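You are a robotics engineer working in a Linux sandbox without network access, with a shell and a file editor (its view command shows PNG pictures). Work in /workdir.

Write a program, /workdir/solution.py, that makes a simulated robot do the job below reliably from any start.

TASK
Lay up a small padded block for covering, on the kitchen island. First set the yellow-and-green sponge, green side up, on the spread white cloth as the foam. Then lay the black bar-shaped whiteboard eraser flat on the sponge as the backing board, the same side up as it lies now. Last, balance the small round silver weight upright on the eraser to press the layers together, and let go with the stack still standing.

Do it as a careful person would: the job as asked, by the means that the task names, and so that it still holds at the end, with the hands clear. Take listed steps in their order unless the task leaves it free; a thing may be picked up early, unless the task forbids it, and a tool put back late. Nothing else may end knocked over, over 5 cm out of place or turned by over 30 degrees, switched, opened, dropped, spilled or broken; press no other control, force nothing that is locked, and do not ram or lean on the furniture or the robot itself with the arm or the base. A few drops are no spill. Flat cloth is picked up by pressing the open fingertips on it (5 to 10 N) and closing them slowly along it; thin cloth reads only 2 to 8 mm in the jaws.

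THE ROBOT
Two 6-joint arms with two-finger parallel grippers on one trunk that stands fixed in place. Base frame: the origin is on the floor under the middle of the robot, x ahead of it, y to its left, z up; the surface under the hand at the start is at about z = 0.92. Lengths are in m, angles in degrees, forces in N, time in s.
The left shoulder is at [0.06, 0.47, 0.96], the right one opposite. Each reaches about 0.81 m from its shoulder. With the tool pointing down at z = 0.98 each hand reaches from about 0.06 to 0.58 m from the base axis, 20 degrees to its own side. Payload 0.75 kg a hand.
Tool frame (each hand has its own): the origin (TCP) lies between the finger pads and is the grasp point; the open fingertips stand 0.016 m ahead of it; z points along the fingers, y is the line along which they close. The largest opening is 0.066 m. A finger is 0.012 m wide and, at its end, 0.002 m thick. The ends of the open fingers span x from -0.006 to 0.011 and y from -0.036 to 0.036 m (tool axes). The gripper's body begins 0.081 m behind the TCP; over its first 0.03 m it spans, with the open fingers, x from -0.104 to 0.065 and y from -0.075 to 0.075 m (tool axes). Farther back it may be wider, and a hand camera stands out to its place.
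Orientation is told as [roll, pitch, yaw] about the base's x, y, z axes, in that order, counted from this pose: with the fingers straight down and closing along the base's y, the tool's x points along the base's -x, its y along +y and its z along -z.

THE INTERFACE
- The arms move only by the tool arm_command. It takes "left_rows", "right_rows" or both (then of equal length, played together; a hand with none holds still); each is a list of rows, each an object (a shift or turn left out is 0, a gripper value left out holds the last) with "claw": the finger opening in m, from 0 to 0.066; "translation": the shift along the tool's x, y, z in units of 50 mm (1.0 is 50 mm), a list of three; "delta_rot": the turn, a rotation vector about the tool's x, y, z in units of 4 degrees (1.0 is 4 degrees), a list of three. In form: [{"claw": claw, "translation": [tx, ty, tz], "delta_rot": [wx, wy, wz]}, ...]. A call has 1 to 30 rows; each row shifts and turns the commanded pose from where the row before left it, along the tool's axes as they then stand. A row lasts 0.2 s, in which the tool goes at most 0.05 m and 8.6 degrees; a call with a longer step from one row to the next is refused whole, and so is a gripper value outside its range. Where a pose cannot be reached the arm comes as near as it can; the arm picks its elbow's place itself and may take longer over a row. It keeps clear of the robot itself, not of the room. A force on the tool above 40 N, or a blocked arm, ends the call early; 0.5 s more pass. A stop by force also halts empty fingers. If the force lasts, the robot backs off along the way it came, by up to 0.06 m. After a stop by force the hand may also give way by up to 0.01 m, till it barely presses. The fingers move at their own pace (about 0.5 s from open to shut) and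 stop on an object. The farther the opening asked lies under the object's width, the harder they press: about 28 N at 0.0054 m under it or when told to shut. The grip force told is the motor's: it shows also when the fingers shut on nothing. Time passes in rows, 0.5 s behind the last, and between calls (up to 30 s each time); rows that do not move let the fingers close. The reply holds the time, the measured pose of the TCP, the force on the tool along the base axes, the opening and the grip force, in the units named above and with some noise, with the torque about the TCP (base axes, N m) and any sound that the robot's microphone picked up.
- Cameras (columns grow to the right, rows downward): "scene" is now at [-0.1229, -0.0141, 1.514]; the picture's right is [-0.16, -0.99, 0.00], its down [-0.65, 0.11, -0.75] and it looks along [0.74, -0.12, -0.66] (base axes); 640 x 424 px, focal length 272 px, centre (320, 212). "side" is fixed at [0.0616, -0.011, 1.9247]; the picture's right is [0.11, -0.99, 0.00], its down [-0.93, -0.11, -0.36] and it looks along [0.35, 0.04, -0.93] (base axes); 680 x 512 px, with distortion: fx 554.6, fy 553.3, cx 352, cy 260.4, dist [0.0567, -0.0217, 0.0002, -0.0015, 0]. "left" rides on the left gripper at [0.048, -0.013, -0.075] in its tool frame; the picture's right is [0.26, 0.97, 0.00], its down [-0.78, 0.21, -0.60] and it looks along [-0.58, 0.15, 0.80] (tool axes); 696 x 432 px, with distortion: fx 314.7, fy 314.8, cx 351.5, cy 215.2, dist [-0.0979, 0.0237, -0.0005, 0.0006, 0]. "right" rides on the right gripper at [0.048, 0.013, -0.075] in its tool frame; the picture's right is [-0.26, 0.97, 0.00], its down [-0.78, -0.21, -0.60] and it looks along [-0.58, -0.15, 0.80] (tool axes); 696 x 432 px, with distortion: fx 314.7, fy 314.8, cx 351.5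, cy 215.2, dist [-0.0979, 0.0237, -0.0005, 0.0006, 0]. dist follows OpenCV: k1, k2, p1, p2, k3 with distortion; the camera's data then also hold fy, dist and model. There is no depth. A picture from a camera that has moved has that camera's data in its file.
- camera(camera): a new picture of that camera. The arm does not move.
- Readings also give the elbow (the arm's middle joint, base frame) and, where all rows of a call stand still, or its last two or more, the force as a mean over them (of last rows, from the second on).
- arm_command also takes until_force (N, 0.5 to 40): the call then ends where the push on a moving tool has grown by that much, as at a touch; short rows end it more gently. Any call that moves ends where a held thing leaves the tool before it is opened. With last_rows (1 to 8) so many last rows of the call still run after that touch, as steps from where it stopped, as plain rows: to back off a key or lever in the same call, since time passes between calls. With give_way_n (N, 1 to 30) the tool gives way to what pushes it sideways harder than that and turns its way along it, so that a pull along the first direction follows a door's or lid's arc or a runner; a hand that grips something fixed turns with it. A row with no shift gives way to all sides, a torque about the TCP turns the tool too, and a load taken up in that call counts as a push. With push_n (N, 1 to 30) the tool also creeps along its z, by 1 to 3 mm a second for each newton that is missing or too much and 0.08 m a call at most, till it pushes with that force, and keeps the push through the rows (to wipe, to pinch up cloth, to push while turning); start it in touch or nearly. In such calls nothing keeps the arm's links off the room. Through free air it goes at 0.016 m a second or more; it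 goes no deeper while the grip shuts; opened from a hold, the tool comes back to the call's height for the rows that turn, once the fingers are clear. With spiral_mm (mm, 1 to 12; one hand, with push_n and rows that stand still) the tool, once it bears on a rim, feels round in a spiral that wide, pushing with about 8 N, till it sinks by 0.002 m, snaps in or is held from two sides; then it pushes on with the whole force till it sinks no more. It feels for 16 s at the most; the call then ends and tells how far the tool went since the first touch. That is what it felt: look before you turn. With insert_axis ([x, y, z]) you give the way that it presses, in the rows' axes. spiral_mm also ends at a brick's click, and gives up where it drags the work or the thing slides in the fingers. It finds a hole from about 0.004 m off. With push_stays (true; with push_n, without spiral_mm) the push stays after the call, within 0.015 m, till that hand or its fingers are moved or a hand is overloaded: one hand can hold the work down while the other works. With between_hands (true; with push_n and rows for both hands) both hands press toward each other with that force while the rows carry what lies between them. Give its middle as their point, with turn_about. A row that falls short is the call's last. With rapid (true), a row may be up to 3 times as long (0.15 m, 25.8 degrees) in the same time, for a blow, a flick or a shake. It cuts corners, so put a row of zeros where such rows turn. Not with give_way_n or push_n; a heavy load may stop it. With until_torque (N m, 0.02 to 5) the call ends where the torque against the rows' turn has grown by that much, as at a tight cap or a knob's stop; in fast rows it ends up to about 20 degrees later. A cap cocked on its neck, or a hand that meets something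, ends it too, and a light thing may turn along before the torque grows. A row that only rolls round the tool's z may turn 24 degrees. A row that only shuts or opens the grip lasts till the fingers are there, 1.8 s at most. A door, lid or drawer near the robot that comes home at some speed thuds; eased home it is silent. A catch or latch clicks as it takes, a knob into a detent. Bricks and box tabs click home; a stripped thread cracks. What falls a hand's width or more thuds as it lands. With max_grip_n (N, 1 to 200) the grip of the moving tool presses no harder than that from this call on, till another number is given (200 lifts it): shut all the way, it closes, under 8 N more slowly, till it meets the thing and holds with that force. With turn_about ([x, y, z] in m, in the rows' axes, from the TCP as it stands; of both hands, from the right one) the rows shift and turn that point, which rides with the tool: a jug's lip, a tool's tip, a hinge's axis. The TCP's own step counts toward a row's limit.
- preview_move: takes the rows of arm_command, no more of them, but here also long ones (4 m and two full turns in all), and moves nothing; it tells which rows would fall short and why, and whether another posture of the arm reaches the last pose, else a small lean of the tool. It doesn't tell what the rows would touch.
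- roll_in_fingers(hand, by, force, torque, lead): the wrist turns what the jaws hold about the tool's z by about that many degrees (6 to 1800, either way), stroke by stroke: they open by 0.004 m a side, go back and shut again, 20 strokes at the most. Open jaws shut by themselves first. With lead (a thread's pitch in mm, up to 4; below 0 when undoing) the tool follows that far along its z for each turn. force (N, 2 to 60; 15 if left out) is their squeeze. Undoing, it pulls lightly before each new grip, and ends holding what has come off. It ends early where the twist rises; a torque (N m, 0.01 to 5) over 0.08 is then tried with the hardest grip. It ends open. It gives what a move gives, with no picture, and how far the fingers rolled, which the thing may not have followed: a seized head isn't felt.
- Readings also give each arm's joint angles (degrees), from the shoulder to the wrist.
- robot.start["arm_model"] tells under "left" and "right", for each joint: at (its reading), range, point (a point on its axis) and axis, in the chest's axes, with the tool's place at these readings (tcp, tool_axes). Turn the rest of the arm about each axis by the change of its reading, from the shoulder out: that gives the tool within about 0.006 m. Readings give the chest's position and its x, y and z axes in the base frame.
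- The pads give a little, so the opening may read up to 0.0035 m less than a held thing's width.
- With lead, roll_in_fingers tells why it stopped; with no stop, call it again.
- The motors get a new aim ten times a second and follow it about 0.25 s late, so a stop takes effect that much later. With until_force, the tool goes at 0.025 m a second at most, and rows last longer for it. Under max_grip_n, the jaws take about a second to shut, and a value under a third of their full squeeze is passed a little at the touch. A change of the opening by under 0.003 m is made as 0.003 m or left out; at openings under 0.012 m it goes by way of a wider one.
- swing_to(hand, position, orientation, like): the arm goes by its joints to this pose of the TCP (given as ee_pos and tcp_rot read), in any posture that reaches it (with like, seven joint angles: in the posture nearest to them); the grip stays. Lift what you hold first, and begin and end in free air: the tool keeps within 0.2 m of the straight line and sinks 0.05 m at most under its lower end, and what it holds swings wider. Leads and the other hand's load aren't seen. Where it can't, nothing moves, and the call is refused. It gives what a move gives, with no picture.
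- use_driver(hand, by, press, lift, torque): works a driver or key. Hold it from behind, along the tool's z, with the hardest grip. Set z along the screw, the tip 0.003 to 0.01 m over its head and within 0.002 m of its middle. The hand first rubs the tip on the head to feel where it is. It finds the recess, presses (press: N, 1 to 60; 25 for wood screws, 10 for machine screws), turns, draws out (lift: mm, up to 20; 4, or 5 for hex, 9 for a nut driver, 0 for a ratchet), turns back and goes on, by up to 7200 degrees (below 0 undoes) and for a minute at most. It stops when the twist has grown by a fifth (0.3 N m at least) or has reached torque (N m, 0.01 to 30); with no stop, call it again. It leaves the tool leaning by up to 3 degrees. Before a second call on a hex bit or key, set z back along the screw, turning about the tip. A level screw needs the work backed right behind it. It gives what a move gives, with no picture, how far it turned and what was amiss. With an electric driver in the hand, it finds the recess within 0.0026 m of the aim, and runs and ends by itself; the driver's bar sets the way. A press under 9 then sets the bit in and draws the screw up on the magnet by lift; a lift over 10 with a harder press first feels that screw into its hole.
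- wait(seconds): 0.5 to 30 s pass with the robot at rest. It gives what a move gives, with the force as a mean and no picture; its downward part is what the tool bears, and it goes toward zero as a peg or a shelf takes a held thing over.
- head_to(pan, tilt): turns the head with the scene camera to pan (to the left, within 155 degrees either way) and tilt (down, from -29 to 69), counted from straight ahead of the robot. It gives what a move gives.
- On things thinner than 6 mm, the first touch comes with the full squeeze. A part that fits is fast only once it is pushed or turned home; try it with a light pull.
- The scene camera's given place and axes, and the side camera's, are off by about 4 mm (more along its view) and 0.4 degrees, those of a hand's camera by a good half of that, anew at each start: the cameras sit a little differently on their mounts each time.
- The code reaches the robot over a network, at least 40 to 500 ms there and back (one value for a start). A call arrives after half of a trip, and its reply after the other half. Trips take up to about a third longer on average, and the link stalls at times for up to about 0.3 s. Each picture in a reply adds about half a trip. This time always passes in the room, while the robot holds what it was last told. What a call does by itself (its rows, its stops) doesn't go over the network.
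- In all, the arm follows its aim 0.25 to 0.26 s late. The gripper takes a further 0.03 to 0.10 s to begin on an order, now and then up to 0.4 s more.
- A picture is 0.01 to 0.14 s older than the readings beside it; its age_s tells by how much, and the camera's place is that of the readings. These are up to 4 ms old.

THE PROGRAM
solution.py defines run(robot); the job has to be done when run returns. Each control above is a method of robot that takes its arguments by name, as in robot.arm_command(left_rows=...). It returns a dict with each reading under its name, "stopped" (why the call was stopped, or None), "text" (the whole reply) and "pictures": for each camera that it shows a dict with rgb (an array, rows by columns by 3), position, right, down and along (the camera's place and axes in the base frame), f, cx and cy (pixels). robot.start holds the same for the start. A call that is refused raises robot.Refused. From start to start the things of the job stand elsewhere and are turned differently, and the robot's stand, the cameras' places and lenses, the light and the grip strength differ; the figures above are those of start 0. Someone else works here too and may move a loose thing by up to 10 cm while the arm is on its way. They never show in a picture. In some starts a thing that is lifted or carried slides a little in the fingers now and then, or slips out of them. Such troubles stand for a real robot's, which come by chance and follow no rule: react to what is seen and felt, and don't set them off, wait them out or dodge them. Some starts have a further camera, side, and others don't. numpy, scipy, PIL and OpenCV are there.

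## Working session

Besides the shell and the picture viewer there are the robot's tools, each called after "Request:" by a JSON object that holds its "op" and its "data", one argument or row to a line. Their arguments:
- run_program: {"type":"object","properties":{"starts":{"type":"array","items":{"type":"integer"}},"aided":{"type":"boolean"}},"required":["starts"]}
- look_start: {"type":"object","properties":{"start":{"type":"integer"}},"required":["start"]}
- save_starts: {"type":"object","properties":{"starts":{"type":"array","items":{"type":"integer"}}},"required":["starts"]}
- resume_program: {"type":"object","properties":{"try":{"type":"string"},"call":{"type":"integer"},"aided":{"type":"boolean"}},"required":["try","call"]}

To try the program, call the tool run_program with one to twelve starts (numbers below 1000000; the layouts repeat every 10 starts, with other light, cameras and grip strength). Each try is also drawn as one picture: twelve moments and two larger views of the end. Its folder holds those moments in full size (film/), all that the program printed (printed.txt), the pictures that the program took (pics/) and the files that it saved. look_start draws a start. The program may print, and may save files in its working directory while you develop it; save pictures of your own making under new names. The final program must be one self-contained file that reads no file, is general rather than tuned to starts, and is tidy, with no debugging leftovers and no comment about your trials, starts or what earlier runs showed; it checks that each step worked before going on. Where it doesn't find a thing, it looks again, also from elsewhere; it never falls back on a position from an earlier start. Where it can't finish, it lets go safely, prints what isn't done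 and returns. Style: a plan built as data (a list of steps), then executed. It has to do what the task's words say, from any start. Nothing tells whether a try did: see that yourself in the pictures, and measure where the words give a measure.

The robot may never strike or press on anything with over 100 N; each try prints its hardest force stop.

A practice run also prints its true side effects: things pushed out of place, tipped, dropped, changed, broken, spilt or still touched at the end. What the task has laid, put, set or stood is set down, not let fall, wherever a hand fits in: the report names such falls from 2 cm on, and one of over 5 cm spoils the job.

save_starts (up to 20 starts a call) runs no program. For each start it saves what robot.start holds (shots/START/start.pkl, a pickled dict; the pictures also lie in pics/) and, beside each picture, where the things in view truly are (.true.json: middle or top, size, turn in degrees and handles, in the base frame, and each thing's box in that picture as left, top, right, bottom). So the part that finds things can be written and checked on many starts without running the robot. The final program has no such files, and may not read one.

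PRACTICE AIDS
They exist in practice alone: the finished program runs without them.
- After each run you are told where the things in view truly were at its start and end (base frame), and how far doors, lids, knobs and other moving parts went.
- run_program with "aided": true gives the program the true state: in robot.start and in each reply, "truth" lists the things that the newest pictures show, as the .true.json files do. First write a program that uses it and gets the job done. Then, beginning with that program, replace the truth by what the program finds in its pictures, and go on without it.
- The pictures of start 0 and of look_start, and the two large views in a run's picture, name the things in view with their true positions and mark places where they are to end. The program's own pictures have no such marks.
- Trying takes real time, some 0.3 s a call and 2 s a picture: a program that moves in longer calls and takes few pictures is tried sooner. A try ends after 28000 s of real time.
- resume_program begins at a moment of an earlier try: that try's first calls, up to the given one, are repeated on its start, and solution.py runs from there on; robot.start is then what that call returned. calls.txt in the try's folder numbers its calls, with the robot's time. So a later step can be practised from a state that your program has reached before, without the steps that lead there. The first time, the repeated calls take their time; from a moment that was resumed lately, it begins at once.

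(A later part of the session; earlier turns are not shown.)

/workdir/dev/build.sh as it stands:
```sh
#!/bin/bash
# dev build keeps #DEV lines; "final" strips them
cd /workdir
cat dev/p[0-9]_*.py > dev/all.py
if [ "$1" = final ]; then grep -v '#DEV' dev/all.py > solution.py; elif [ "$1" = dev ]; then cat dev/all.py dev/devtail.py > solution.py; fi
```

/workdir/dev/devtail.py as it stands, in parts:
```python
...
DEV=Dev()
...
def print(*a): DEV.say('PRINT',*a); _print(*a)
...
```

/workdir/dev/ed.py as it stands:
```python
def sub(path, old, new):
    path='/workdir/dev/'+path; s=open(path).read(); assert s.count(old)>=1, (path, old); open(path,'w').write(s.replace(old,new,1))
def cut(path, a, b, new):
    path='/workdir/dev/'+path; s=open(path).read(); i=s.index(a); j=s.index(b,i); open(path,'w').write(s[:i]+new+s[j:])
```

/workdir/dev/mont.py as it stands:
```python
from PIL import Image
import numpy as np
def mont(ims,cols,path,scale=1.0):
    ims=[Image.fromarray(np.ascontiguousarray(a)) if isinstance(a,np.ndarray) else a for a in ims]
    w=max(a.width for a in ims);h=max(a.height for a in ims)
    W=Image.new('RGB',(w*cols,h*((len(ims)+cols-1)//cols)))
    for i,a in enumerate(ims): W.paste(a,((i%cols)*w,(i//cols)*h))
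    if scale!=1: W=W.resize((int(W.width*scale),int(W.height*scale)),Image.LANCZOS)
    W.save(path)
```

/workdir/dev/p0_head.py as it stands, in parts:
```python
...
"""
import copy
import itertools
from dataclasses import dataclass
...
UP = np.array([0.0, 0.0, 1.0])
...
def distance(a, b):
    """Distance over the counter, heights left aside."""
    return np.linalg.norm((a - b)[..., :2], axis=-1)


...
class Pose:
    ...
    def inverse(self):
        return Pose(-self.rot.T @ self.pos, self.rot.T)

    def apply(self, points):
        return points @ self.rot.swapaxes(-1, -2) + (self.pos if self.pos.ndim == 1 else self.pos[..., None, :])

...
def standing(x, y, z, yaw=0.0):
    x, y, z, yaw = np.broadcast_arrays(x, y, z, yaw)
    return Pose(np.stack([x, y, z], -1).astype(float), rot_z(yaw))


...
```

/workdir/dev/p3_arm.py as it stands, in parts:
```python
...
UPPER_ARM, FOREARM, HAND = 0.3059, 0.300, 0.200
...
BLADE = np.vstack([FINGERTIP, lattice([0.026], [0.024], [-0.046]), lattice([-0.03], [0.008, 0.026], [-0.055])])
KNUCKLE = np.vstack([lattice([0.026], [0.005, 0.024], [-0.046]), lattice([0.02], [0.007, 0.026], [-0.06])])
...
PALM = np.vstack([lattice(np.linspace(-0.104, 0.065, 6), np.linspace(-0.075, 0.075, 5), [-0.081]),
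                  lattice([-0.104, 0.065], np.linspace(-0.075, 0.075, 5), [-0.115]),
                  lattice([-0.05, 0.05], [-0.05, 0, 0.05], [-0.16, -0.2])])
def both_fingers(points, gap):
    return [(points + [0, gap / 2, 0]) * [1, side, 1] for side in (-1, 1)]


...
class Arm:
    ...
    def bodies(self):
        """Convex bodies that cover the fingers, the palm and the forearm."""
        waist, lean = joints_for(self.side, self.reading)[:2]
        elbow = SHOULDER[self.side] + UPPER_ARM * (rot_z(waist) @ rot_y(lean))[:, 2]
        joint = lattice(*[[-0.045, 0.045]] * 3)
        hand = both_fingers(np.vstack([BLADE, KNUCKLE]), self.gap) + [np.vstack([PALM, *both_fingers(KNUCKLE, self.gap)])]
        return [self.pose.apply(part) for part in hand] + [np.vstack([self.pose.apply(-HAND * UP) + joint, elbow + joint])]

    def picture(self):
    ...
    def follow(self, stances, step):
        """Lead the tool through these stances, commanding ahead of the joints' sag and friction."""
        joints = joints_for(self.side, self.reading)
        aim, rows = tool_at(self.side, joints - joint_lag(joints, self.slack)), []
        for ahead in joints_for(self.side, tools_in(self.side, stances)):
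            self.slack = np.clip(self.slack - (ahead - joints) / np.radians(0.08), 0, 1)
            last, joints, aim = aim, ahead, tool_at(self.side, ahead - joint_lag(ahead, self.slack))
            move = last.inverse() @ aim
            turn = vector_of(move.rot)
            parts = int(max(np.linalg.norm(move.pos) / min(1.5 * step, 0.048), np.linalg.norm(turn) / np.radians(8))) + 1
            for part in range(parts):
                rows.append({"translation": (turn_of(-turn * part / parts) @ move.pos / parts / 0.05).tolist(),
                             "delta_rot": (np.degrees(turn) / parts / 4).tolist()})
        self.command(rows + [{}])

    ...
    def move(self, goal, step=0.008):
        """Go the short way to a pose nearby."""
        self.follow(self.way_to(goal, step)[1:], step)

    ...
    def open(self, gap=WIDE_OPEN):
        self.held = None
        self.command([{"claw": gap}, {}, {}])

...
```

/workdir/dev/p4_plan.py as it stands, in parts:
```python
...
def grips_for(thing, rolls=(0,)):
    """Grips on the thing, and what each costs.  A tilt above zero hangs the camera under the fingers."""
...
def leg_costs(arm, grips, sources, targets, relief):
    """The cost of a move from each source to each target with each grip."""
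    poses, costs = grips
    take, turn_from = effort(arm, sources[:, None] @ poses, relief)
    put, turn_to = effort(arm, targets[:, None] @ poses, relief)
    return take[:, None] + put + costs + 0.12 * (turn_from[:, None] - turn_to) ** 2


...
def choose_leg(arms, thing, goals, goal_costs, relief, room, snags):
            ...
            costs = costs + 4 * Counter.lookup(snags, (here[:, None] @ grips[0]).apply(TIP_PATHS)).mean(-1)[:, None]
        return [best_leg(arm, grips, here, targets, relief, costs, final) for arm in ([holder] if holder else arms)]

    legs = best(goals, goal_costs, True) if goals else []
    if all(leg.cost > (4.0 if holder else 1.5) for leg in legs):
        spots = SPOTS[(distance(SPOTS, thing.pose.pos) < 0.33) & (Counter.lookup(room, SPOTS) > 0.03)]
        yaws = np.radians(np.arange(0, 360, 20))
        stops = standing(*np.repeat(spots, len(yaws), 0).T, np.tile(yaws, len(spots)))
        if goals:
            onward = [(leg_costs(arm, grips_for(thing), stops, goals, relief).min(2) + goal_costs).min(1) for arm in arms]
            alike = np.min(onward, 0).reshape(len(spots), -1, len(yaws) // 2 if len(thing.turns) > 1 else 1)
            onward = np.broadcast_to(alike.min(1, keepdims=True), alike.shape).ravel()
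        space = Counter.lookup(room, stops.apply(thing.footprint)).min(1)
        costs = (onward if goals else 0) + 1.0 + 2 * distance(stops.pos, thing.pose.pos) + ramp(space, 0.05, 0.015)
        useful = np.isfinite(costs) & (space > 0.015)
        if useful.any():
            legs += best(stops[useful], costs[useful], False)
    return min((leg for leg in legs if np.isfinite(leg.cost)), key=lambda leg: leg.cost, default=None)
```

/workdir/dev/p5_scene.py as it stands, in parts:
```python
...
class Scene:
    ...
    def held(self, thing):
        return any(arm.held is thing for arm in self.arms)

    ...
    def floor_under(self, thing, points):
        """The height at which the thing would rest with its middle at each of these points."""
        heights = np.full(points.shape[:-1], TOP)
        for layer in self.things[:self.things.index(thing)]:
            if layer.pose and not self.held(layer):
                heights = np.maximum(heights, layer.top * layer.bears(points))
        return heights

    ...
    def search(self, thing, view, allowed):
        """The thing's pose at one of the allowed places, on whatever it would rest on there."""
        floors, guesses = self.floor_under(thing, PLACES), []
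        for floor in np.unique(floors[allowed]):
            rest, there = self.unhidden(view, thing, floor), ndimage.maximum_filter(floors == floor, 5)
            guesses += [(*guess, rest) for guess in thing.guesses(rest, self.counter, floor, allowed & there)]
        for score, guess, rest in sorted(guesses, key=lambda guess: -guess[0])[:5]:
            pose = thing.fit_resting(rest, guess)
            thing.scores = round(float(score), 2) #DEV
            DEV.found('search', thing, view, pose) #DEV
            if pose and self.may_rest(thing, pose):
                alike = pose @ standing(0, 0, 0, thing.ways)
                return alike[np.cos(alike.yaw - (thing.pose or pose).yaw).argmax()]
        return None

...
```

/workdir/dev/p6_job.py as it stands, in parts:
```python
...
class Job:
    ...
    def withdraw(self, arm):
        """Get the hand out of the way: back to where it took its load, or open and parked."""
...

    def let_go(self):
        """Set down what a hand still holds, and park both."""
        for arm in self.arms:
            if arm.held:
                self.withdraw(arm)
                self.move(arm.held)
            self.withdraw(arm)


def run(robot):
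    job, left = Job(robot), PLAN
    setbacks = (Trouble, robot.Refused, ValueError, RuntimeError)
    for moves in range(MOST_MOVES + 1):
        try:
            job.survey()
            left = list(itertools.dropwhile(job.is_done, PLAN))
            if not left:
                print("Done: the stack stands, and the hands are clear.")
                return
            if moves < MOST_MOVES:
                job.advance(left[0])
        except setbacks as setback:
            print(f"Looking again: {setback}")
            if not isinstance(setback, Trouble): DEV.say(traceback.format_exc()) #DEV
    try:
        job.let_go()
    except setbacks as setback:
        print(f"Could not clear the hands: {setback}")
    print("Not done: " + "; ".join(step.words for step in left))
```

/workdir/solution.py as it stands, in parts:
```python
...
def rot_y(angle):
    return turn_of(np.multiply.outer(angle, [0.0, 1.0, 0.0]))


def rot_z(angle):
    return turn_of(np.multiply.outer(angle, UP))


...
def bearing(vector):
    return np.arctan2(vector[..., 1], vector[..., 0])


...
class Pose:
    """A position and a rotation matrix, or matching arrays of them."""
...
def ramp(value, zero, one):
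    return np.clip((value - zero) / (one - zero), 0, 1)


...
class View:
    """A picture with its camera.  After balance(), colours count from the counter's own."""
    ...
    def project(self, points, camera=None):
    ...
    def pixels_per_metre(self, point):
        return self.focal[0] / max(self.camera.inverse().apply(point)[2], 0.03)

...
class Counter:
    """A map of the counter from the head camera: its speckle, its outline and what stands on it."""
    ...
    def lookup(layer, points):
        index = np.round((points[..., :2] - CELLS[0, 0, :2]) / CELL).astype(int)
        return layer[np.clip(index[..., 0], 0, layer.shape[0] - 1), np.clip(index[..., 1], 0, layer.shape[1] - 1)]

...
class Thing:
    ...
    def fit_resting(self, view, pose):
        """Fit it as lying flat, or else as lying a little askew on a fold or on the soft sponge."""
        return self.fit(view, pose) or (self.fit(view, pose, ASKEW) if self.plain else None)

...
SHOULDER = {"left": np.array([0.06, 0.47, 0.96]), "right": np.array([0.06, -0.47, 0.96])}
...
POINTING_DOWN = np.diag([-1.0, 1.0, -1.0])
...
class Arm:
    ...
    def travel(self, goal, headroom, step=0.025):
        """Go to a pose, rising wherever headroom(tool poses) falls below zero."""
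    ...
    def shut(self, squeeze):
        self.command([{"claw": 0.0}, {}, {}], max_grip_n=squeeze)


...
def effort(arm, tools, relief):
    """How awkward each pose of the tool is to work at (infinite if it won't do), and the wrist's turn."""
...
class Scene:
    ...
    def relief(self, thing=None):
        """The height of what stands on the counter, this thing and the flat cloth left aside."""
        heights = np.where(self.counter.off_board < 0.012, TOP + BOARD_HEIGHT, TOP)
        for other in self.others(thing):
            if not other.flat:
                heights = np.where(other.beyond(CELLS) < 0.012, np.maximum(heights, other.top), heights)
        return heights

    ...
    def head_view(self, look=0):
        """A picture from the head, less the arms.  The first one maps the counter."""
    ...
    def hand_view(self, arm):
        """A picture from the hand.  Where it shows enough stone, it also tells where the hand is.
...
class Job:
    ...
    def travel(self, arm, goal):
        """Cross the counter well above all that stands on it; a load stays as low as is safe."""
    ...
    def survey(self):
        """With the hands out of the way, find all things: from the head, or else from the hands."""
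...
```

```bash
cd /workdir/dev && python - <<'E'
from ed import sub,cut
sub('p3_arm.py','''        hand = both_fingers(np.vstack([BLADE, KNUCKLE]), self.gap) + [np.vstack([PALM, *both_fingers(KNUCKLE, self.gap)])]
        return [self.pose.apply(part) for part in hand] + [np.vstack([self.pose.apply(-HAND * UP) + joint, elbow + joint])]
''','''        forearm = np.vstack([self.pose.apply(-HAND * UP) + joint, elbow + joint])
        fingers = both_fingers(np.vstack([BLADE, KNUCKLE]), self.gap)
        palm = np.vstack([PALM, *both_fingers(KNUCKLE, self.gap)])
        return [self.pose.apply(part) for part in (*fingers, palm)] + [forearm]
''')
sub('p3_arm.py','''            parts = int(max(np.linalg.norm(move.pos) / min(1.5 * step, 0.048), np.linalg.norm(turn) / np.radians(8))) + 1
''','''            length, angle = np.linalg.norm(move.pos), np.degrees(np.linalg.norm(turn))
            parts = int(max(length / min(1.5 * step, 0.048), angle / 8)) + 1
''')
sub('p4_plan.py','''        if goals:
            onward = [(leg_costs(arm, grips_for(thing), stops, goals, relief).min(2) + goal_costs).min(1) for arm in arms]
            alike = np.min(onward, 0).reshape(len(spots), -1, len(yaws) // 2 if len(thing.turns) > 1 else 1)
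            onward = np.broadcast_to(alike.min(1, keepdims=True), alike.shape).ravel()
        space = Counter.lookup(room, stops.apply(thing.footprint)).min(1)
        costs = (onward if goals else 0) + 1.0 + 2 * distance(stops.pos, thing.pose.pos) + ramp(space, 0.05, 0.015)
''','''        space = Counter.lookup(room, stops.apply(thing.footprint)).min(1)
        costs = 1.0 + 2 * distance(stops.pos, thing.pose.pos) + ramp(space, 0.05, 0.015)
        if goals and len(spots):
            onward = np.min([leg_costs(arm, grips_for(thing), stops, goals, relief).min(2) for arm in arms], 0)
            alike = (onward + goal_costs).min(1).reshape(len(spots), len(thing.ways) if thing.plain else len(yaws), -1)
            costs += np.broadcast_to(alike.min(1, keepdims=True), alike.shape).ravel()
''')
sub('p4_plan.py','''            alike = (onward + goal_costs).min(1).reshape(len(spots), len(thing.ways) if thing.plain else len(yaws), -1)
''','''            alike = (onward + goal_costs).min(1).reshape(len(spots), -1, len(yaws) // 2 if len(thing.turns) > 1 else 1)
''')
sub('p5_scene.py','''        for score, guess, rest in sorted(guesses, key=lambda guess: -guess[0])[:5]:
            pose = thing.fit_resting(rest, guess)
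            thing.scores = round(float(score), 2) #DEV
''','''        for _, guess, rest in sorted(guesses, key=lambda guess: -guess[0])[:5]:
            pose = thing.fit_resting(rest, guess)
            thing.scores = round(float(_), 2) #DEV
''')
cut('p6_job.py','    def let_go(self):','def run(robot):','''    def let_go(self):
        """Set what a hand still holds back where it was taken from, and park both hands."""
        for arm in self.arms:
            with contextlib.suppress(Trouble):
                self.withdraw(arm)
                if arm.held:
                    pose, arm.among_things = arm.held.pose, True
                    floor = self.scene.floor_under(arm.held, pose.pos)
                    arm.move(standing(*pose.pos[:2], floor - 0.003, pose.yaw) @ arm.grip.inverse(), 0.003)
            if arm.held:
                arm.open()
            self.withdraw(arm)


''')
sub('p0_head.py','import copy\n','import contextlib\nimport copy\n')
E
cd .. && dev/build.sh final && awk 'length>120{print FILENAME":"NR": "length": "$0}' solution.py; tail -45 solution.py; python -c "import solution"; grep -c DEV solution.py
```

```text
    def advance(self, step):
        """Make the next move that the step needs."""
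        thing, support = self.things[step.thing], self.things[step.support]
        load = next((arm.held for arm in self.arms if arm.held), None)
        if not thing.pose or not support.pose:
            if load:
                return self.move(load)
            raise Trouble(f"the {(support if thing.pose else thing).name} is nowhere to be seen")
        obstacle = self.in_the_way(thing, support)
        mover = load or obstacle or thing
        self.move(mover, support if mover is thing and obstacle is None else None)

    def let_go(self):
        """Set what a hand still holds back where it was taken from, and park both hands."""
        for arm in self.arms:
            with contextlib.suppress(Trouble):
                self.withdraw(arm)
                if arm.held:
                    pose, arm.among_things = arm.held.pose, True
                    floor = self.scene.floor_under(arm.held, pose.pos)
                    arm.move(standing(*pose.pos[:2], floor - 0.003, pose.yaw) @ arm.grip.inverse(), 0.003)
            if arm.held:
                arm.open()
            self.withdraw(arm)


def run(robot):
    job, left = Job(robot), PLAN
    setbacks = (Trouble, robot.Refused, ValueError, RuntimeError)
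    for moves in range(MOST_MOVES + 1):
        try:
            job.survey()
            left = list(itertools.dropwhile(job.is_done, PLAN))
            if not left:
                print("Done: the stack stands, and the hands are clear.")
                return
            if moves < MOST_MOVES:
                job.advance(left[0])
        except setbacks as setback:
            print(f"Looking again: {setback}")
    try:
        job.let_go()
    except setbacks as setback:
        print(f"Could not clear the hands: {setback}")
    print("Not done: " + "; ".join(step.words for step in left))
0
```

Request:
{"op": "run_program", "data": {
  "starts": [100,101,102,103,104,105,106,107,108,109]
}}

```text
start 100: the program ran to its end; ended at 300 s after 179 calls; force stops 0; side effects: none; picture: runs/039_start100/film.png
truly, at the start (base frame, m): sponge middle [0.491, -0.319, 0.936]; dish cloth middle [0.523, -0.132, 0.923], its own corners [[0.41, -0.043, 0.924], [0.431, -0.239, 0.923], [0.629, -0.218, 0.923], [0.607, -0.022, 0.923]], 100% lying open; whiteboard eraser middle [0.37, -0.307, 0.933], turned -72.0 degrees; napkin weight middle [0.588, 0.063, 0.933], turned -139.0 degrees; squeezed lime wedge middle [0.537, -0.57, 0.952], turned -90.0 degrees; butcher block board middle [0.497, -0.695, 0.932], turned -90.0 degrees
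truly, at the end (base frame, m): sponge middle [0.528, -0.132, 0.941]; dish cloth middle [0.524, -0.129, 0.923], its own corners [[0.412, -0.042, 0.925], [0.433, -0.237, 0.923], [0.63, -0.215, 0.923], [0.608, -0.019, 0.923]], 100% lying open; whiteboard eraser middle [0.533, -0.137, 0.969], turned 16.0 degrees; napkin weight middle [0.536, -0.137, 0.996], turned 140.0 degrees; butcher block board middle [0.497, -0.695, 0.932], turned -90.0 degrees; squeezed lime wedge middle [0.537, -0.57, 0.952], turned -90.0 degrees; squeezed lime wedge middle [0.537, -0.69, 0.952], turned 10.0 degrees; squeezed lime wedge middle [0.567, -0.63, 0.952], turned -40.0 degrees
Looking again: the weight has slipped out of the fingers
Looking again: the weight is not where it was
Looking again: the weight has slipped out of the fingers
Looking again: the eraser is not where it was
Looking again: neither arm can bring the eraser to its place
Done: the stack stands, and the hands are clear.

start 101: the program ran to its end; ended at 202 s after 120 calls; force stops 0; side effects: none; picture: runs/039_start101/film.png
truly, at the start (base frame, m): sponge middle [0.493, -0.069, 0.936]; dish cloth middle [0.573, 0.168, 0.923], its own corners [[0.46, 0.257, 0.924], [0.481, 0.061, 0.923], [0.679, 0.082, 0.923], [0.657, 0.278, 0.923]], 100% lying open; whiteboard eraser middle [0.366, 0.072, 0.933], turned -163.0 degrees; napkin weight middle [0.412, 0.244, 0.933], turned 11.0 degrees; butcher block board middle [0.437, -0.395, 0.932], turned -90.0 degrees; squeezed lime wedge middle [0.477, -0.39, 0.952], turned 10.0 degrees; squeezed lime wedge middle [0.507, -0.33, 0.952], turned -40.0 degrees; squeezed lime wedge middle [0.477, -0.27, 0.952], turned -90.0 degrees
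truly, at the end (base frame, m): sponge middle [0.556, 0.124, 0.941]; dish cloth middle [0.552, 0.123, 0.923], its own corners [[0.46, 0.233, 0.924], [0.44, 0.037, 0.923], [0.638, 0.017, 0.923], [0.657, 0.214, 0.923]], 100% lying open; whiteboard eraser middle [0.557, 0.124, 0.97], turned 157.0 degrees; napkin weight middle [0.557, 0.126, 0.996], turned 19.0 degrees; butcher block board middle [0.437, -0.395, 0.932], turned -90.0 degrees; squeezed lime wedge middle [0.477, -0.39, 0.952], turned 10.0 degrees; squeezed lime wedge middle [0.507, -0.33, 0.952], turned -40.0 degrees; squeezed lime wedge middle [0.477, -0.27, 0.952], turned -90.0 degrees
truly, parts that move: island top drawer slides from 0 (shut) to 450 (open) mm: 0 at the start, 0 to 0 on the way, 0 at the end
Looking again: the sponge is not where it was
Done: the stack stands, and the hands are clear.

start 102: the program ran to its end; ended at 212 s after 108 calls; force stops 1, the hardest at 40 N; side effects: none; picture: runs/039_start102/film.png
truly, at the start (base frame, m): sponge middle [0.692, -0.238, 0.936]; dish cloth middle [0.523, -0.082, 0.923], its own corners [[0.41, 0.007, 0.924], [0.431, -0.189, 0.923], [0.629, -0.168, 0.923], [0.607, 0.028, 0.923]], 100% lying open; whiteboard eraser middle [0.41, -0.315, 0.933], turned -113.0 degrees; napkin weight middle [0.685, 0.109, 0.933], turned -160.0 degrees
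truly, at the end (base frame, m): sponge middle [0.523, -0.087, 0.941]; dish cloth middle [0.52, -0.083, 0.923], its own corners [[0.408, 0.006, 0.924], [0.428, -0.189, 0.923], [0.626, -0.17, 0.923], [0.605, 0.026, 0.923]], 100% lying open; whiteboard eraser middle [0.531, -0.078, 0.969], turned -127.0 degrees; napkin weight middle [0.533, -0.076, 0.996], turned -168.0 degrees; butcher block board middle [0.607, -0.645, 0.932], turned -90.0 degrees; squeezed lime wedge middle [0.647, -0.64, 0.952], turned 10.0 degrees; squeezed lime wedge middle [0.647, -0.52, 0.952], turned -90.0 degrees; squeezed lime wedge middle [0.677, -0.58, 0.952], turned -40.0 degrees
Looking again: the eraser has come down off the middle of the sponge
Looking again: the eraser has come down off the middle of the sponge
Looking again: the weight has been moved
Looking again: the left arm was stopped: stopped in row 6 (left hand): the force on the tool passed its limit at 40 N (the readings are from after the stop); the commanded pose is now the measured one
Done: the stack stands, and the hands are clear.

start 103: the program ran to its end; ended at 149 s after 84 calls; force stops 0; side effects: none; picture: runs/039_start103/film.png
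truly, at the start (base frame, m): sponge middle [0.629, -0.312, 0.936]; dish cloth middle [0.523, -0.082, 0.923], its own corners [[0.41, 0.007, 0.924], [0.431, -0.189, 0.923], [0.629, -0.168, 0.923], [0.607, 0.028, 0.923]], 100% lying open; whiteboard eraser middle [0.503, -0.324, 0.933], turned -147.0 degrees; napkin weight middle [0.526, 0.094, 0.933], turned -55.0 degrees
truly, at the end (base frame, m): sponge middle [0.532, -0.076, 0.941]; dish cloth middle [0.525, -0.078, 0.923], its own corners [[0.412, 0.01, 0.924], [0.434, -0.185, 0.923], [0.632, -0.164, 0.923], [0.609, 0.032, 0.923]], 100% lying open; whiteboard eraser middle [0.534, -0.071, 0.97], turned -157.0 degrees; napkin weight middle [0.539, -0.068, 0.996], turned -92.0 degrees; butcher block board middle [0.633, -0.645, 0.932], turned -90.0 degrees; squeezed lime wedge middle [0.673, -0.64, 0.952], turned 10.0 degrees
Done: the stack stands, and the hands are clear.

start 104: the program ran to its end; ended at 159 s after 85 calls; force stops 0; side effects: none; picture: runs/039_start104/film.png
truly, at the start (base frame, m): sponge middle [0.645, -0.267, 0.936]; dish cloth middle [0.523, -0.082, 0.923], its own corners [[0.41, 0.007, 0.924], [0.431, -0.189, 0.923], [0.629, -0.168, 0.923], [0.607, 0.028, 0.923]], 100% lying open; whiteboard eraser middle [0.514, -0.249, 0.933], turned 118.0 degrees; napkin weight middle [0.669, 0.148, 0.933], turned 73.0 degrees; butcher block board middle [0.593, -0.645, 0.932], turned -90.0 degrees; squeezed lime wedge middle [0.633, -0.64, 0.952], turned 10.0 degrees
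truly, at the end (base frame, m): sponge middle [0.532, -0.082, 0.941]; dish cloth middle [0.544, -0.071, 0.923], its own corners [[0.43, 0.015, 0.924], [0.455, -0.18, 0.923], [0.652, -0.155, 0.923], [0.627, 0.04, 0.923]], 100% lying open; whiteboard eraser middle [0.531, -0.081, 0.97], turned 55.0 degrees; napkin weight middle [0.531, -0.081, 0.996], turned 24.0 degrees; butcher block board middle [0.593, -0.645, 0.932], turned -90.0 degrees; squeezed lime wedge middle [0.633, -0.64, 0.952], turned 10.0 degrees; squeezed lime wedge middle [0.633, -0.52, 0.952], turned -90.0 degrees; squeezed lime wedge middle [0.663, -0.58, 0.952], turned -40.0 degrees
Done: the stack stands, and the hands are clear.

start 105: the program ran to its end; ended at 142 s after 81 calls; force stops 0; side effects: none; picture: runs/039_start105/film.png
truly, at the start (base frame, m): sponge middle [0.486, -0.102, 0.936]; dish cloth middle [0.523, 0.118, 0.923], its own corners [[0.41, 0.207, 0.924], [0.431, 0.011, 0.923], [0.629, 0.032, 0.923], [0.607, 0.228, 0.923]], 100% lying open; whiteboard eraser middle [0.334, -0.087, 0.933], turned -107.0 degrees; napkin weight middle [0.373, 0.166, 0.933], turned -56.0 degrees; butcher block board middle [0.402, -0.445, 0.932], turned -90.0 degrees; squeezed lime wedge middle [0.442, -0.44, 0.952], turned 10.0 degrees; squeezed lime wedge middle [0.472, -0.38, 0.952], turned -40.0 degrees; squeezed lime wedge middle [0.442, -0.32, 0.952], turned -90.0 degrees
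truly, at the end (base frame, m): sponge middle [0.527, 0.116, 0.941]; dish cloth middle [0.524, 0.118, 0.923], its own corners [[0.411, 0.207, 0.924], [0.432, 0.011, 0.923], [0.63, 0.032, 0.923], [0.608, 0.228, 0.923]], 100% lying open; whiteboard eraser middle [0.529, 0.115, 0.97], turned -36.0 degrees; napkin weight middle [0.53, 0.114, 0.996], turned -46.0 degrees; butcher block board middle [0.402, -0.445, 0.932], turned -90.0 degrees; squeezed lime wedge middle [0.442, -0.44, 0.952], turned 10.0 degrees; squeezed lime wedge middle [0.472, -0.38, 0.952], turned -40.0 degrees; squeezed lime wedge middle [0.442, -0.32, 0.952], turned -90.0 degrees
truly, parts that move: island top drawer slides from 0 (shut) to 450 (open) mm: 0 at the start, 0 to 0 on the way, 0 at the end
Done: the stack stands, and the hands are clear.

start 106: the program ran to its end; ended at 783 s after 358 calls; force stops 0; side effects: napkin weight tipped; picture: runs/039_start106/film.png
truly, at the start (base frame, m): sponge middle [0.604, -0.29, 0.936]; dish cloth middle [0.523, -0.082, 0.923], its own corners [[0.41, 0.007, 0.924], [0.431, -0.189, 0.923], [0.629, -0.168, 0.923], [0.607, 0.028, 0.923]], 100% lying open; whiteboard eraser middle [0.303, -0.203, 0.933], turned 148.0 degrees; napkin weight middle [0.621, 0.067, 0.933], turned 21.0 degrees; squeezed lime wedge middle [0.551, -0.52, 0.952], turned -90.0 degrees; squeezed lime wedge middle [0.581, -0.58, 0.952], turned -40.0 degrees; butcher block board middle [0.511, -0.645, 0.932], turned -90.0 degrees; squeezed lime wedge middle [0.551, -0.64, 0.952], turned 10.0 degrees
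truly, at the end (base frame, m): sponge middle [0.527, -0.079, 0.941]; dish cloth middle [0.518, -0.081, 0.923], its own corners [[0.402, 0.003, 0.924], [0.431, -0.192, 0.923], [0.627, -0.163, 0.923], [0.598, 0.032, 0.923]], 100% lying open; whiteboard eraser middle [0.538, -0.075, 0.97], turned 53.0 degrees; napkin weight middle [0.403, -0.071, 0.934], turned 132.0 degrees; butcher block board middle [0.511, -0.645, 0.932], turned -90.0 degrees; squeezed lime wedge middle [0.551, -0.64, 0.952], turned 10.0 degrees; squeezed lime wedge middle [0.551, -0.52, 0.952], turned -90.0 degrees; squeezed lime wedge middle [0.581, -0.58, 0.952], turned -40.0 degrees
Looking again: the weight is not where it was
Looking again: the weight has slipped out of the fingers
Looking again: the weight is not where it was
Looking again: the weight is nowhere to be seen
Looking again: the weight is nowhere to be seen
Looking again: the weight is not where it was
Looking again: the weight is nowhere to be seen
Looking again: the weight is nowhere to be seen
Looking again: the weight is nowhere to be seen
Looking again: the weight is not where it was
Looking again: the weight is nowhere to be seen
Looking again: the weight is not where it was
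Looking again: neither arm can bring the weight to its place
Looking again: the weight is nowhere to be seen
Looking again: the weight is nowhere to be seen
Looking again: the weight is nowhere to be seen
Looking again: the weight is nowhere to be seen
Not done: balance the weight upright on the eraser

start 107: the program ran to its end; ended at 159 s after 93 calls; force stops 0; side effects: none; picture: runs/039_start107/film.png
truly, at the start (base frame, m): sponge middle [0.496, -0.306, 0.936]; dish cloth middle [0.523, -0.082, 0.923], its own corners [[0.41, 0.007, 0.924], [0.431, -0.189, 0.923], [0.629, -0.168, 0.923], [0.607, 0.028, 0.923]], 100% lying open; whiteboard eraser middle [0.337, -0.159, 0.933], turned 25.0 degrees; napkin weight middle [0.47, 0.133, 0.933], turned -18.0 degrees; squeezed lime wedge middle [0.464, -0.52, 0.952], turned -90.0 degrees; squeezed lime wedge middle [0.494, -0.58, 0.952], turned -40.0 degrees; squeezed lime wedge middle [0.464, -0.64, 0.952], turned 10.0 degrees; butcher block board middle [0.424, -0.645, 0.932], turned -90.0 degrees
truly, at the end (base frame, m): sponge middle [0.402, 0.018, 0.941]; dish cloth middle [0.397, 0.013, 0.923], its own corners [[0.254, 0.007, 0.924], [0.397, -0.127, 0.923], [0.534, 0.017, 0.923], [0.389, 0.15, 0.923]], 100% lying open; whiteboard eraser middle [0.409, 0.021, 0.97], turned 63.0 degrees; napkin weight middle [0.41, 0.02, 0.996], turned -16.0 degrees; butcher block board middle [0.424, -0.645, 0.932], turned -90.0 degrees; squeezed lime wedge middle [0.464, -0.64, 0.952], turned 10.0 degrees; squeezed lime wedge middle [0.464, -0.52, 0.952], turned -90.0 degrees; squeezed lime wedge middle [0.494, -0.58, 0.952], turned -40.0 degrees
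Looking again: the sponge is not where it was
Looking again: the sponge is not where it was
Looking again: the sponge is not where it was
Done: the stack stands, and the hands are clear.

start 108: the program ran to its end; ended at 189 s after 95 calls; force stops 0; side effects: none; picture: runs/039_start108/film.png
truly, at the start (base frame, m): sponge middle [0.659, -0.318, 0.936]; dish cloth middle [0.523, -0.082, 0.923], its own corners [[0.41, 0.007, 0.924], [0.431, -0.189, 0.923], [0.629, -0.168, 0.923], [0.607, 0.028, 0.923]], 100% lying open; whiteboard eraser middle [0.36, -0.333, 0.933], turned 86.0 degrees; napkin weight middle [0.538, 0.102, 0.933], turned -80.0 degrees
truly, at the end (base frame, m): sponge middle [0.487, -0.039, 0.941]; dish cloth middle [0.483, -0.043, 0.923], its own corners [[0.352, 0.015, 0.924], [0.421, -0.169, 0.923], [0.608, -0.101, 0.923], [0.538, 0.084, 0.923]], 100% lying open; whiteboard eraser middle [0.49, -0.037, 0.97], turned 44.0 degrees; napkin weight middle [0.494, -0.033, 0.996], turned -126.0 degrees; butcher block board middle [0.626, -0.645, 0.932], turned -90.0 degrees; squeezed lime wedge middle [0.666, -0.64, 0.952], turned 10.0 degrees; squeezed lime wedge middle [0.666, -0.52, 0.952], turned -90.0 degrees
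Looking again: the sponge is not where it was
Done: the stack stands, and the hands are clear.

start 109: the program ran to its end; ended at 122 s after 64 calls; force stops 0; side effects: none; picture: runs/039_start109/film.png
truly, at the start (base frame, m): sponge middle [0.46, -0.014, 0.936]; dish cloth middle [0.573, 0.168, 0.923], its own corners [[0.46, 0.257, 0.924], [0.481, 0.061, 0.923], [0.679, 0.082, 0.923], [0.657, 0.278, 0.923]], 100% lying open; whiteboard eraser middle [0.333, -0.071, 0.933], turned 121.0 degrees; napkin weight middle [0.392, 0.202, 0.933], turned -61.0 degrees; squeezed lime wedge middle [0.481, -0.27, 0.952], turned -90.0 degrees; squeezed lime wedge middle [0.511, -0.33, 0.952], turned -40.0 degrees; butcher block board middle [0.441, -0.395, 0.932], turned -90.0 degrees; squeezed lime wedge middle [0.481, -0.39, 0.952], turned 10.0 degrees
truly, at the end (base frame, m): sponge middle [0.581, 0.167, 0.941]; dish cloth middle [0.573, 0.168, 0.923], its own corners [[0.46, 0.257, 0.924], [0.481, 0.061, 0.923], [0.679, 0.082, 0.923], [0.657, 0.278, 0.923]], 100% lying open; whiteboard eraser middle [0.584, 0.164, 0.97], turned 148.0 degrees; napkin weight middle [0.588, 0.162, 0.996], turned -45.0 degrees; butcher block board middle [0.441, -0.395, 0.932], turned -90.0 degrees; squeezed lime wedge middle [0.481, -0.39, 0.952], turned 10.0 degrees; squeezed lime wedge middle [0.511, -0.33, 0.952], turned -40.0 degrees; squeezed lime wedge middle [0.481, -0.27, 0.952], turned -90.0 degrees
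Done: the stack stands, and the hands are clear.
```

```bash
cd /workdir && cp solution.py dev/good_v1.py && ls runs/039_start106 && ls runs/039_start106/pics | grep png | head -60 | tr '\n' ' '; head -3 runs/039_start106/calls.txt
```

```text
calls.txt
film
film.png
pics
printed.txt
solution.py
000_left.png 000_right.png 000_scene.png 000_side.png 006_scene.png 009_right.png 011_right.png 014_right.png 018_right.png 020_right.png 024_right.png 028_right.png 031_scene.png 035_right.png 038_right.png 040_right.png 044_right.png 047_right.png 049_right.png 052_right.png 056_right.png 059_scene.png 062_left.png 064_left.png 067_left.png 072_left.png 074_left.png 077_left.png 080_left.png 083_scene.png 085_right.png 088_scene.png 090_right.png 093_right.png 095_right.png 100_right.png 106_scene.png 108_scene.png 110_scene.png 112_left.png 116_scene.png 118_scene.png 120_scene.png 122_left.png 124_left.png 127_left.png 129_left.png 133_right.png 135_right.png 137_right.png 139_right.png 143_scene.png 145_scene.png 147_scene.png 149_left.png 151_left.png 153_left.png 156_left.png 159_right.png 161_right.png 1 5.2 s arm_command
2 8.5 s arm_command
3 10.2 s head_to
```

View /workdir/runs/039_start106/film.png

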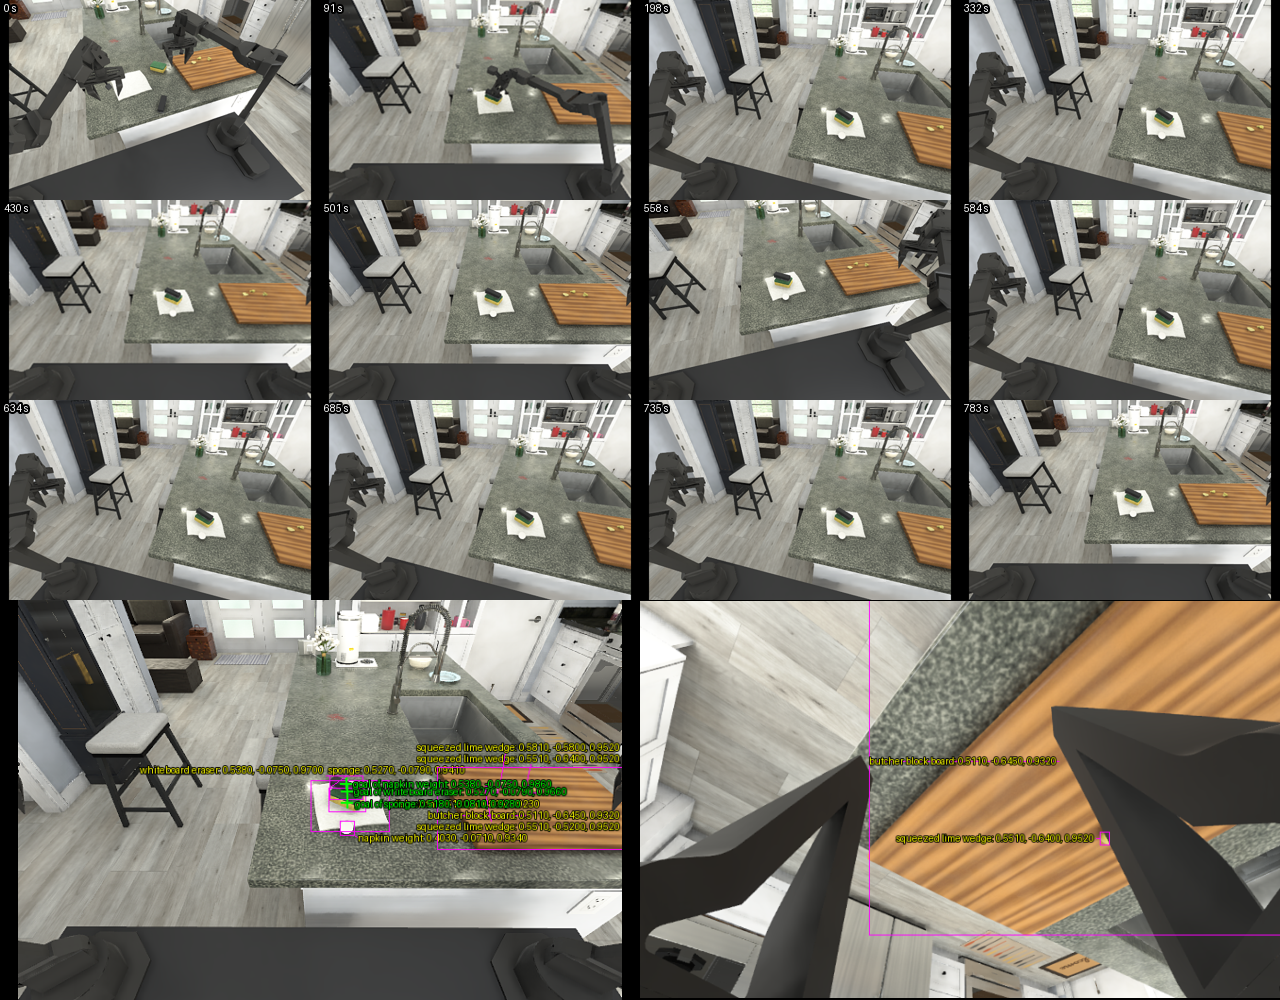

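```bash
cd /workdir && sed -n 74,90p runs/039_start106/calls.txt | tr '\n' ';'; python - <<'E'
import sys,glob,cv2; sys.path.insert(0,'/workdir/dev')
from mont import mont
d='/workdir/runs/039_start106/pics/'
ims=[]
for n in ['090_right','095_right','100_right','112_left','122_left','124_left','133_right','135_right','137_right']:
    a=cv2.imread(d+n+'.png')[...,::-1].copy(); cv2.putText(a,n,(5,30),0,1,(255,255,0),2); ims.append(a)
mont(ims,3,'/workdir/pics/m0.png',0.7)
E
```

```text
74 179.3 s arm_command;75 181.8 s arm_command;76 182.2 s camera;77 185.5 s arm_command;78 187.3 s arm_command;79 193.1 s arm_command;80 194.9 s arm_command;81 195.4 s camera;82 197.7 s head_to;83 198.2 s camera;84 200.3 s head_to;85 200.7 s camera;86 206.7 s arm_command;87 207.3 s camera;88 213.2 s arm_command;89 214.8 s head_to;90 215.3 s camera;
```

View /workdir/pics/m0.png

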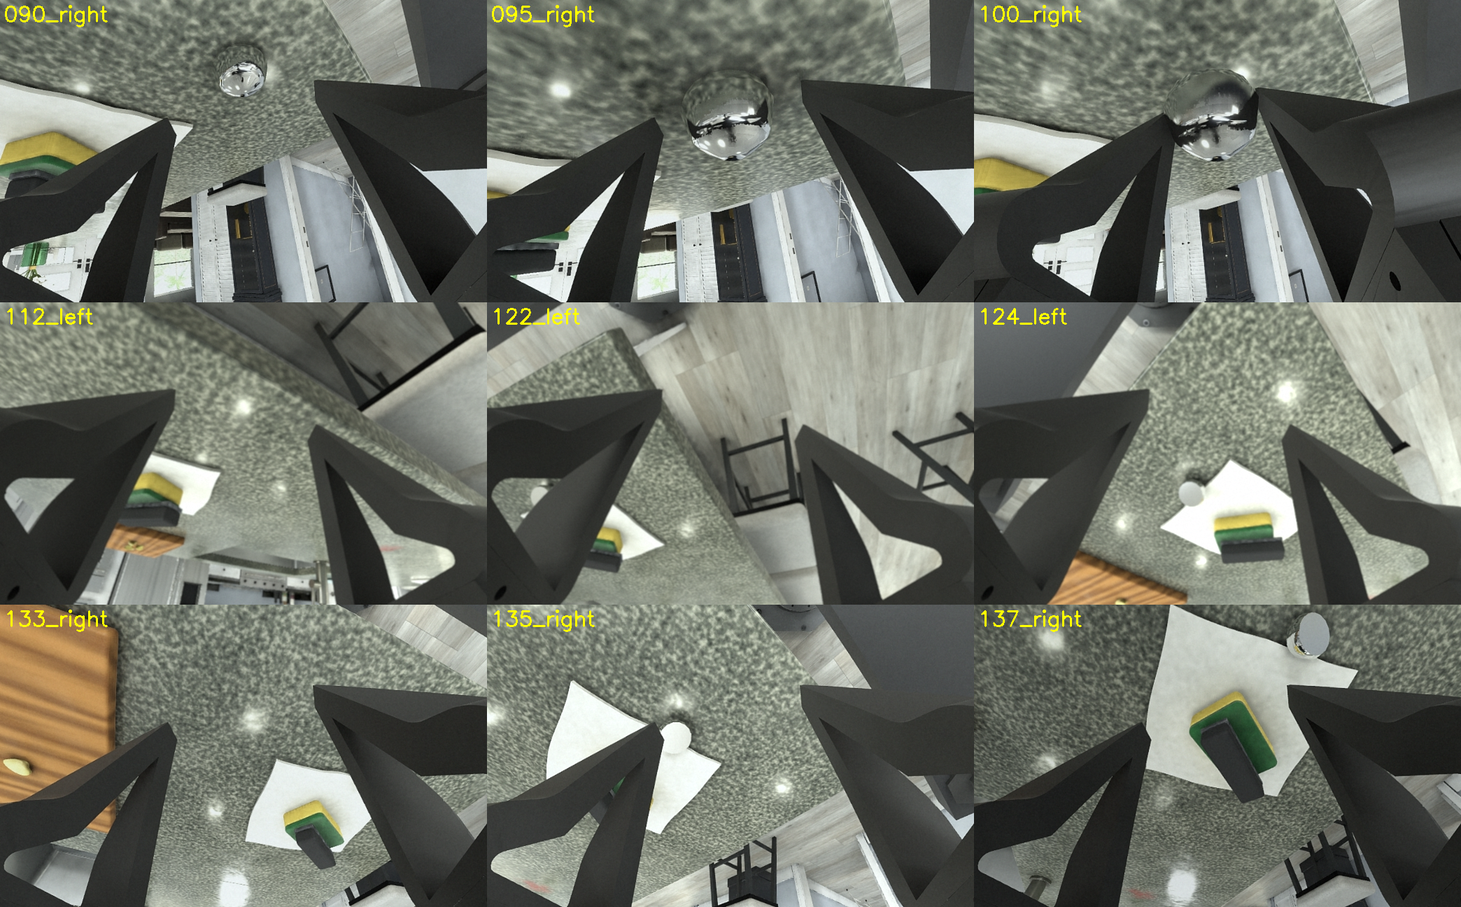

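```bash
cd /workdir && python - <<'E'
import sys,pickle,cv2,numpy as np; sys.path.insert(0,'/workdir/dev')
from mont import mont
import solution as S
log=pickle.load(open('runs/037_start5/log.pkl','rb'))
print(log[40]['truth']['napkin weight'])
ims=[]
for e in log[29:]:
    t=e['truth']['napkin weight']
    v=S.View(e['pic']); v.camera=S.Pose(*e['camera'])
    off=np.array(e['things']['sponge'][0][:2])-e['truth']['sponge']['centre'][:2]
    c=np.array(t['centre'])+[*off,0.004]; u=v.project(c); r=0.034*v.pixels_per_metre(c)
    M=np.array([[90/r,0,90-u[0]*90/r],[0,90/r,90-u[1]*90/r]])
    a=cv2.warpAffine(e['pic']['rgb'],M,(180,180),flags=cv2.INTER_CUBIC)
    cv2.putText(a,f"{e['n']} {t['tilt']}",(2,14),0,0.5,(255,255,0),1); ims.append(a)
mont(ims[:40],8,'/workdir/pics/m0.png',1.0)
E
```

```text
{'name': 'napkin weight', 'centre': [0.422, 0.235, 0.934], 'size': [0.04, 0.04, 0.027], 'yaw': -90.0, 'tilt': 146, 'foot_top_z': [0.907, 0.961]}
```

View /workdir/pics/m0.png

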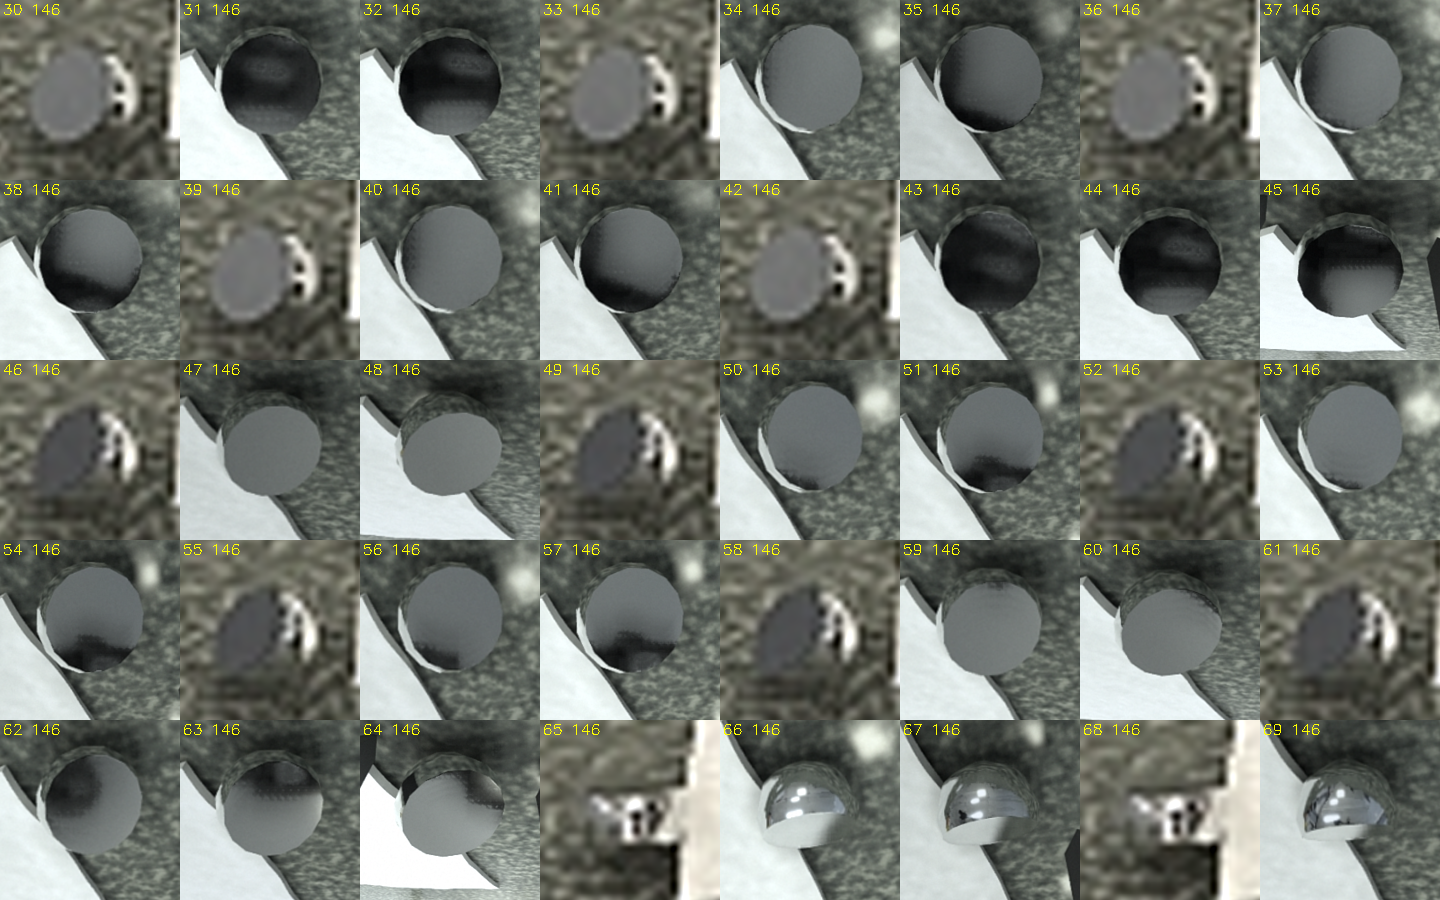

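```bash
cd /workdir && cat > dev/exp_drop.py <<'E'

def _run(robot):
    job=Job(robot); job.survey(); sc=job.scene
    w=job.things['weight']; home=w.pose.pos.copy(); arm=job.arms[0]
    rng=np.random.default_rng(int(home[0]*1e7)%1000); T=lambda: DEV.truth['napkin weight']
    off=np.append(job.things['sponge'].pose.pos[:2]-DEV.truth['sponge']['centre'][:2],0)
    w.pose=None; res=[]
    def tool(p,yaw,tilt,back=0):
        rot=rot_z(bearing(p-SHOULDER['left'])+np.radians(yaw))@rot_y(-np.radians(tilt))@POINTING_DOWN
        return Pose(p-back*rot[:,2],rot)
    for k in range(9):
        try:
            p=np.array(T()['centre'])+off
            if p[2]<0.9: break
            if T()['tilt']>20:
                for j in range(4):
                    g=tool(p,rng.uniform(-150,150),rng.uniform(-45,10),rng.choice([0.04,0.07,0.12]))
                    if np.isfinite(effort(arm,g[None],sc.relief())[0][0]): job.travel(arm,g); sc.hand_view(arm); DEV.log[-1]['probe']=1
            p=np.array(T()['centre'])+off; p[2]+=0.0045
            job.travel(arm,tool(p+0.05*UP,0,20)); sc.hand_view(arm); arm.move(tool(p,0,20)); arm.shut(28)
            arm.move(tool(p+0.04*UP,0,20))
            q=home+[rng.uniform(0.0,0.05),rng.uniform(-0.06,-0.03),rng.uniform(0.06,0.1)]
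            arm.move(tool(q,rng.uniform(-100,100),rng.choice([-40,-40,-20,70])),0.025); gap=arm.gap; arm.open()
            job.withdraw(arm); sc.head_view(); res.append((gap,T()['tilt'],T()['centre']))
        except Trouble as e:
            res.append(str(e)[:40]); job.withdraw(arm); sc.head_view()
    print([r if isinstance(r,str) else (r[1] if r[0]>0.02 else 'x') for r in res])
E
dev/build.sh dev && cat dev/exp_drop.py >> solution.py
```

```text
(no output)
```

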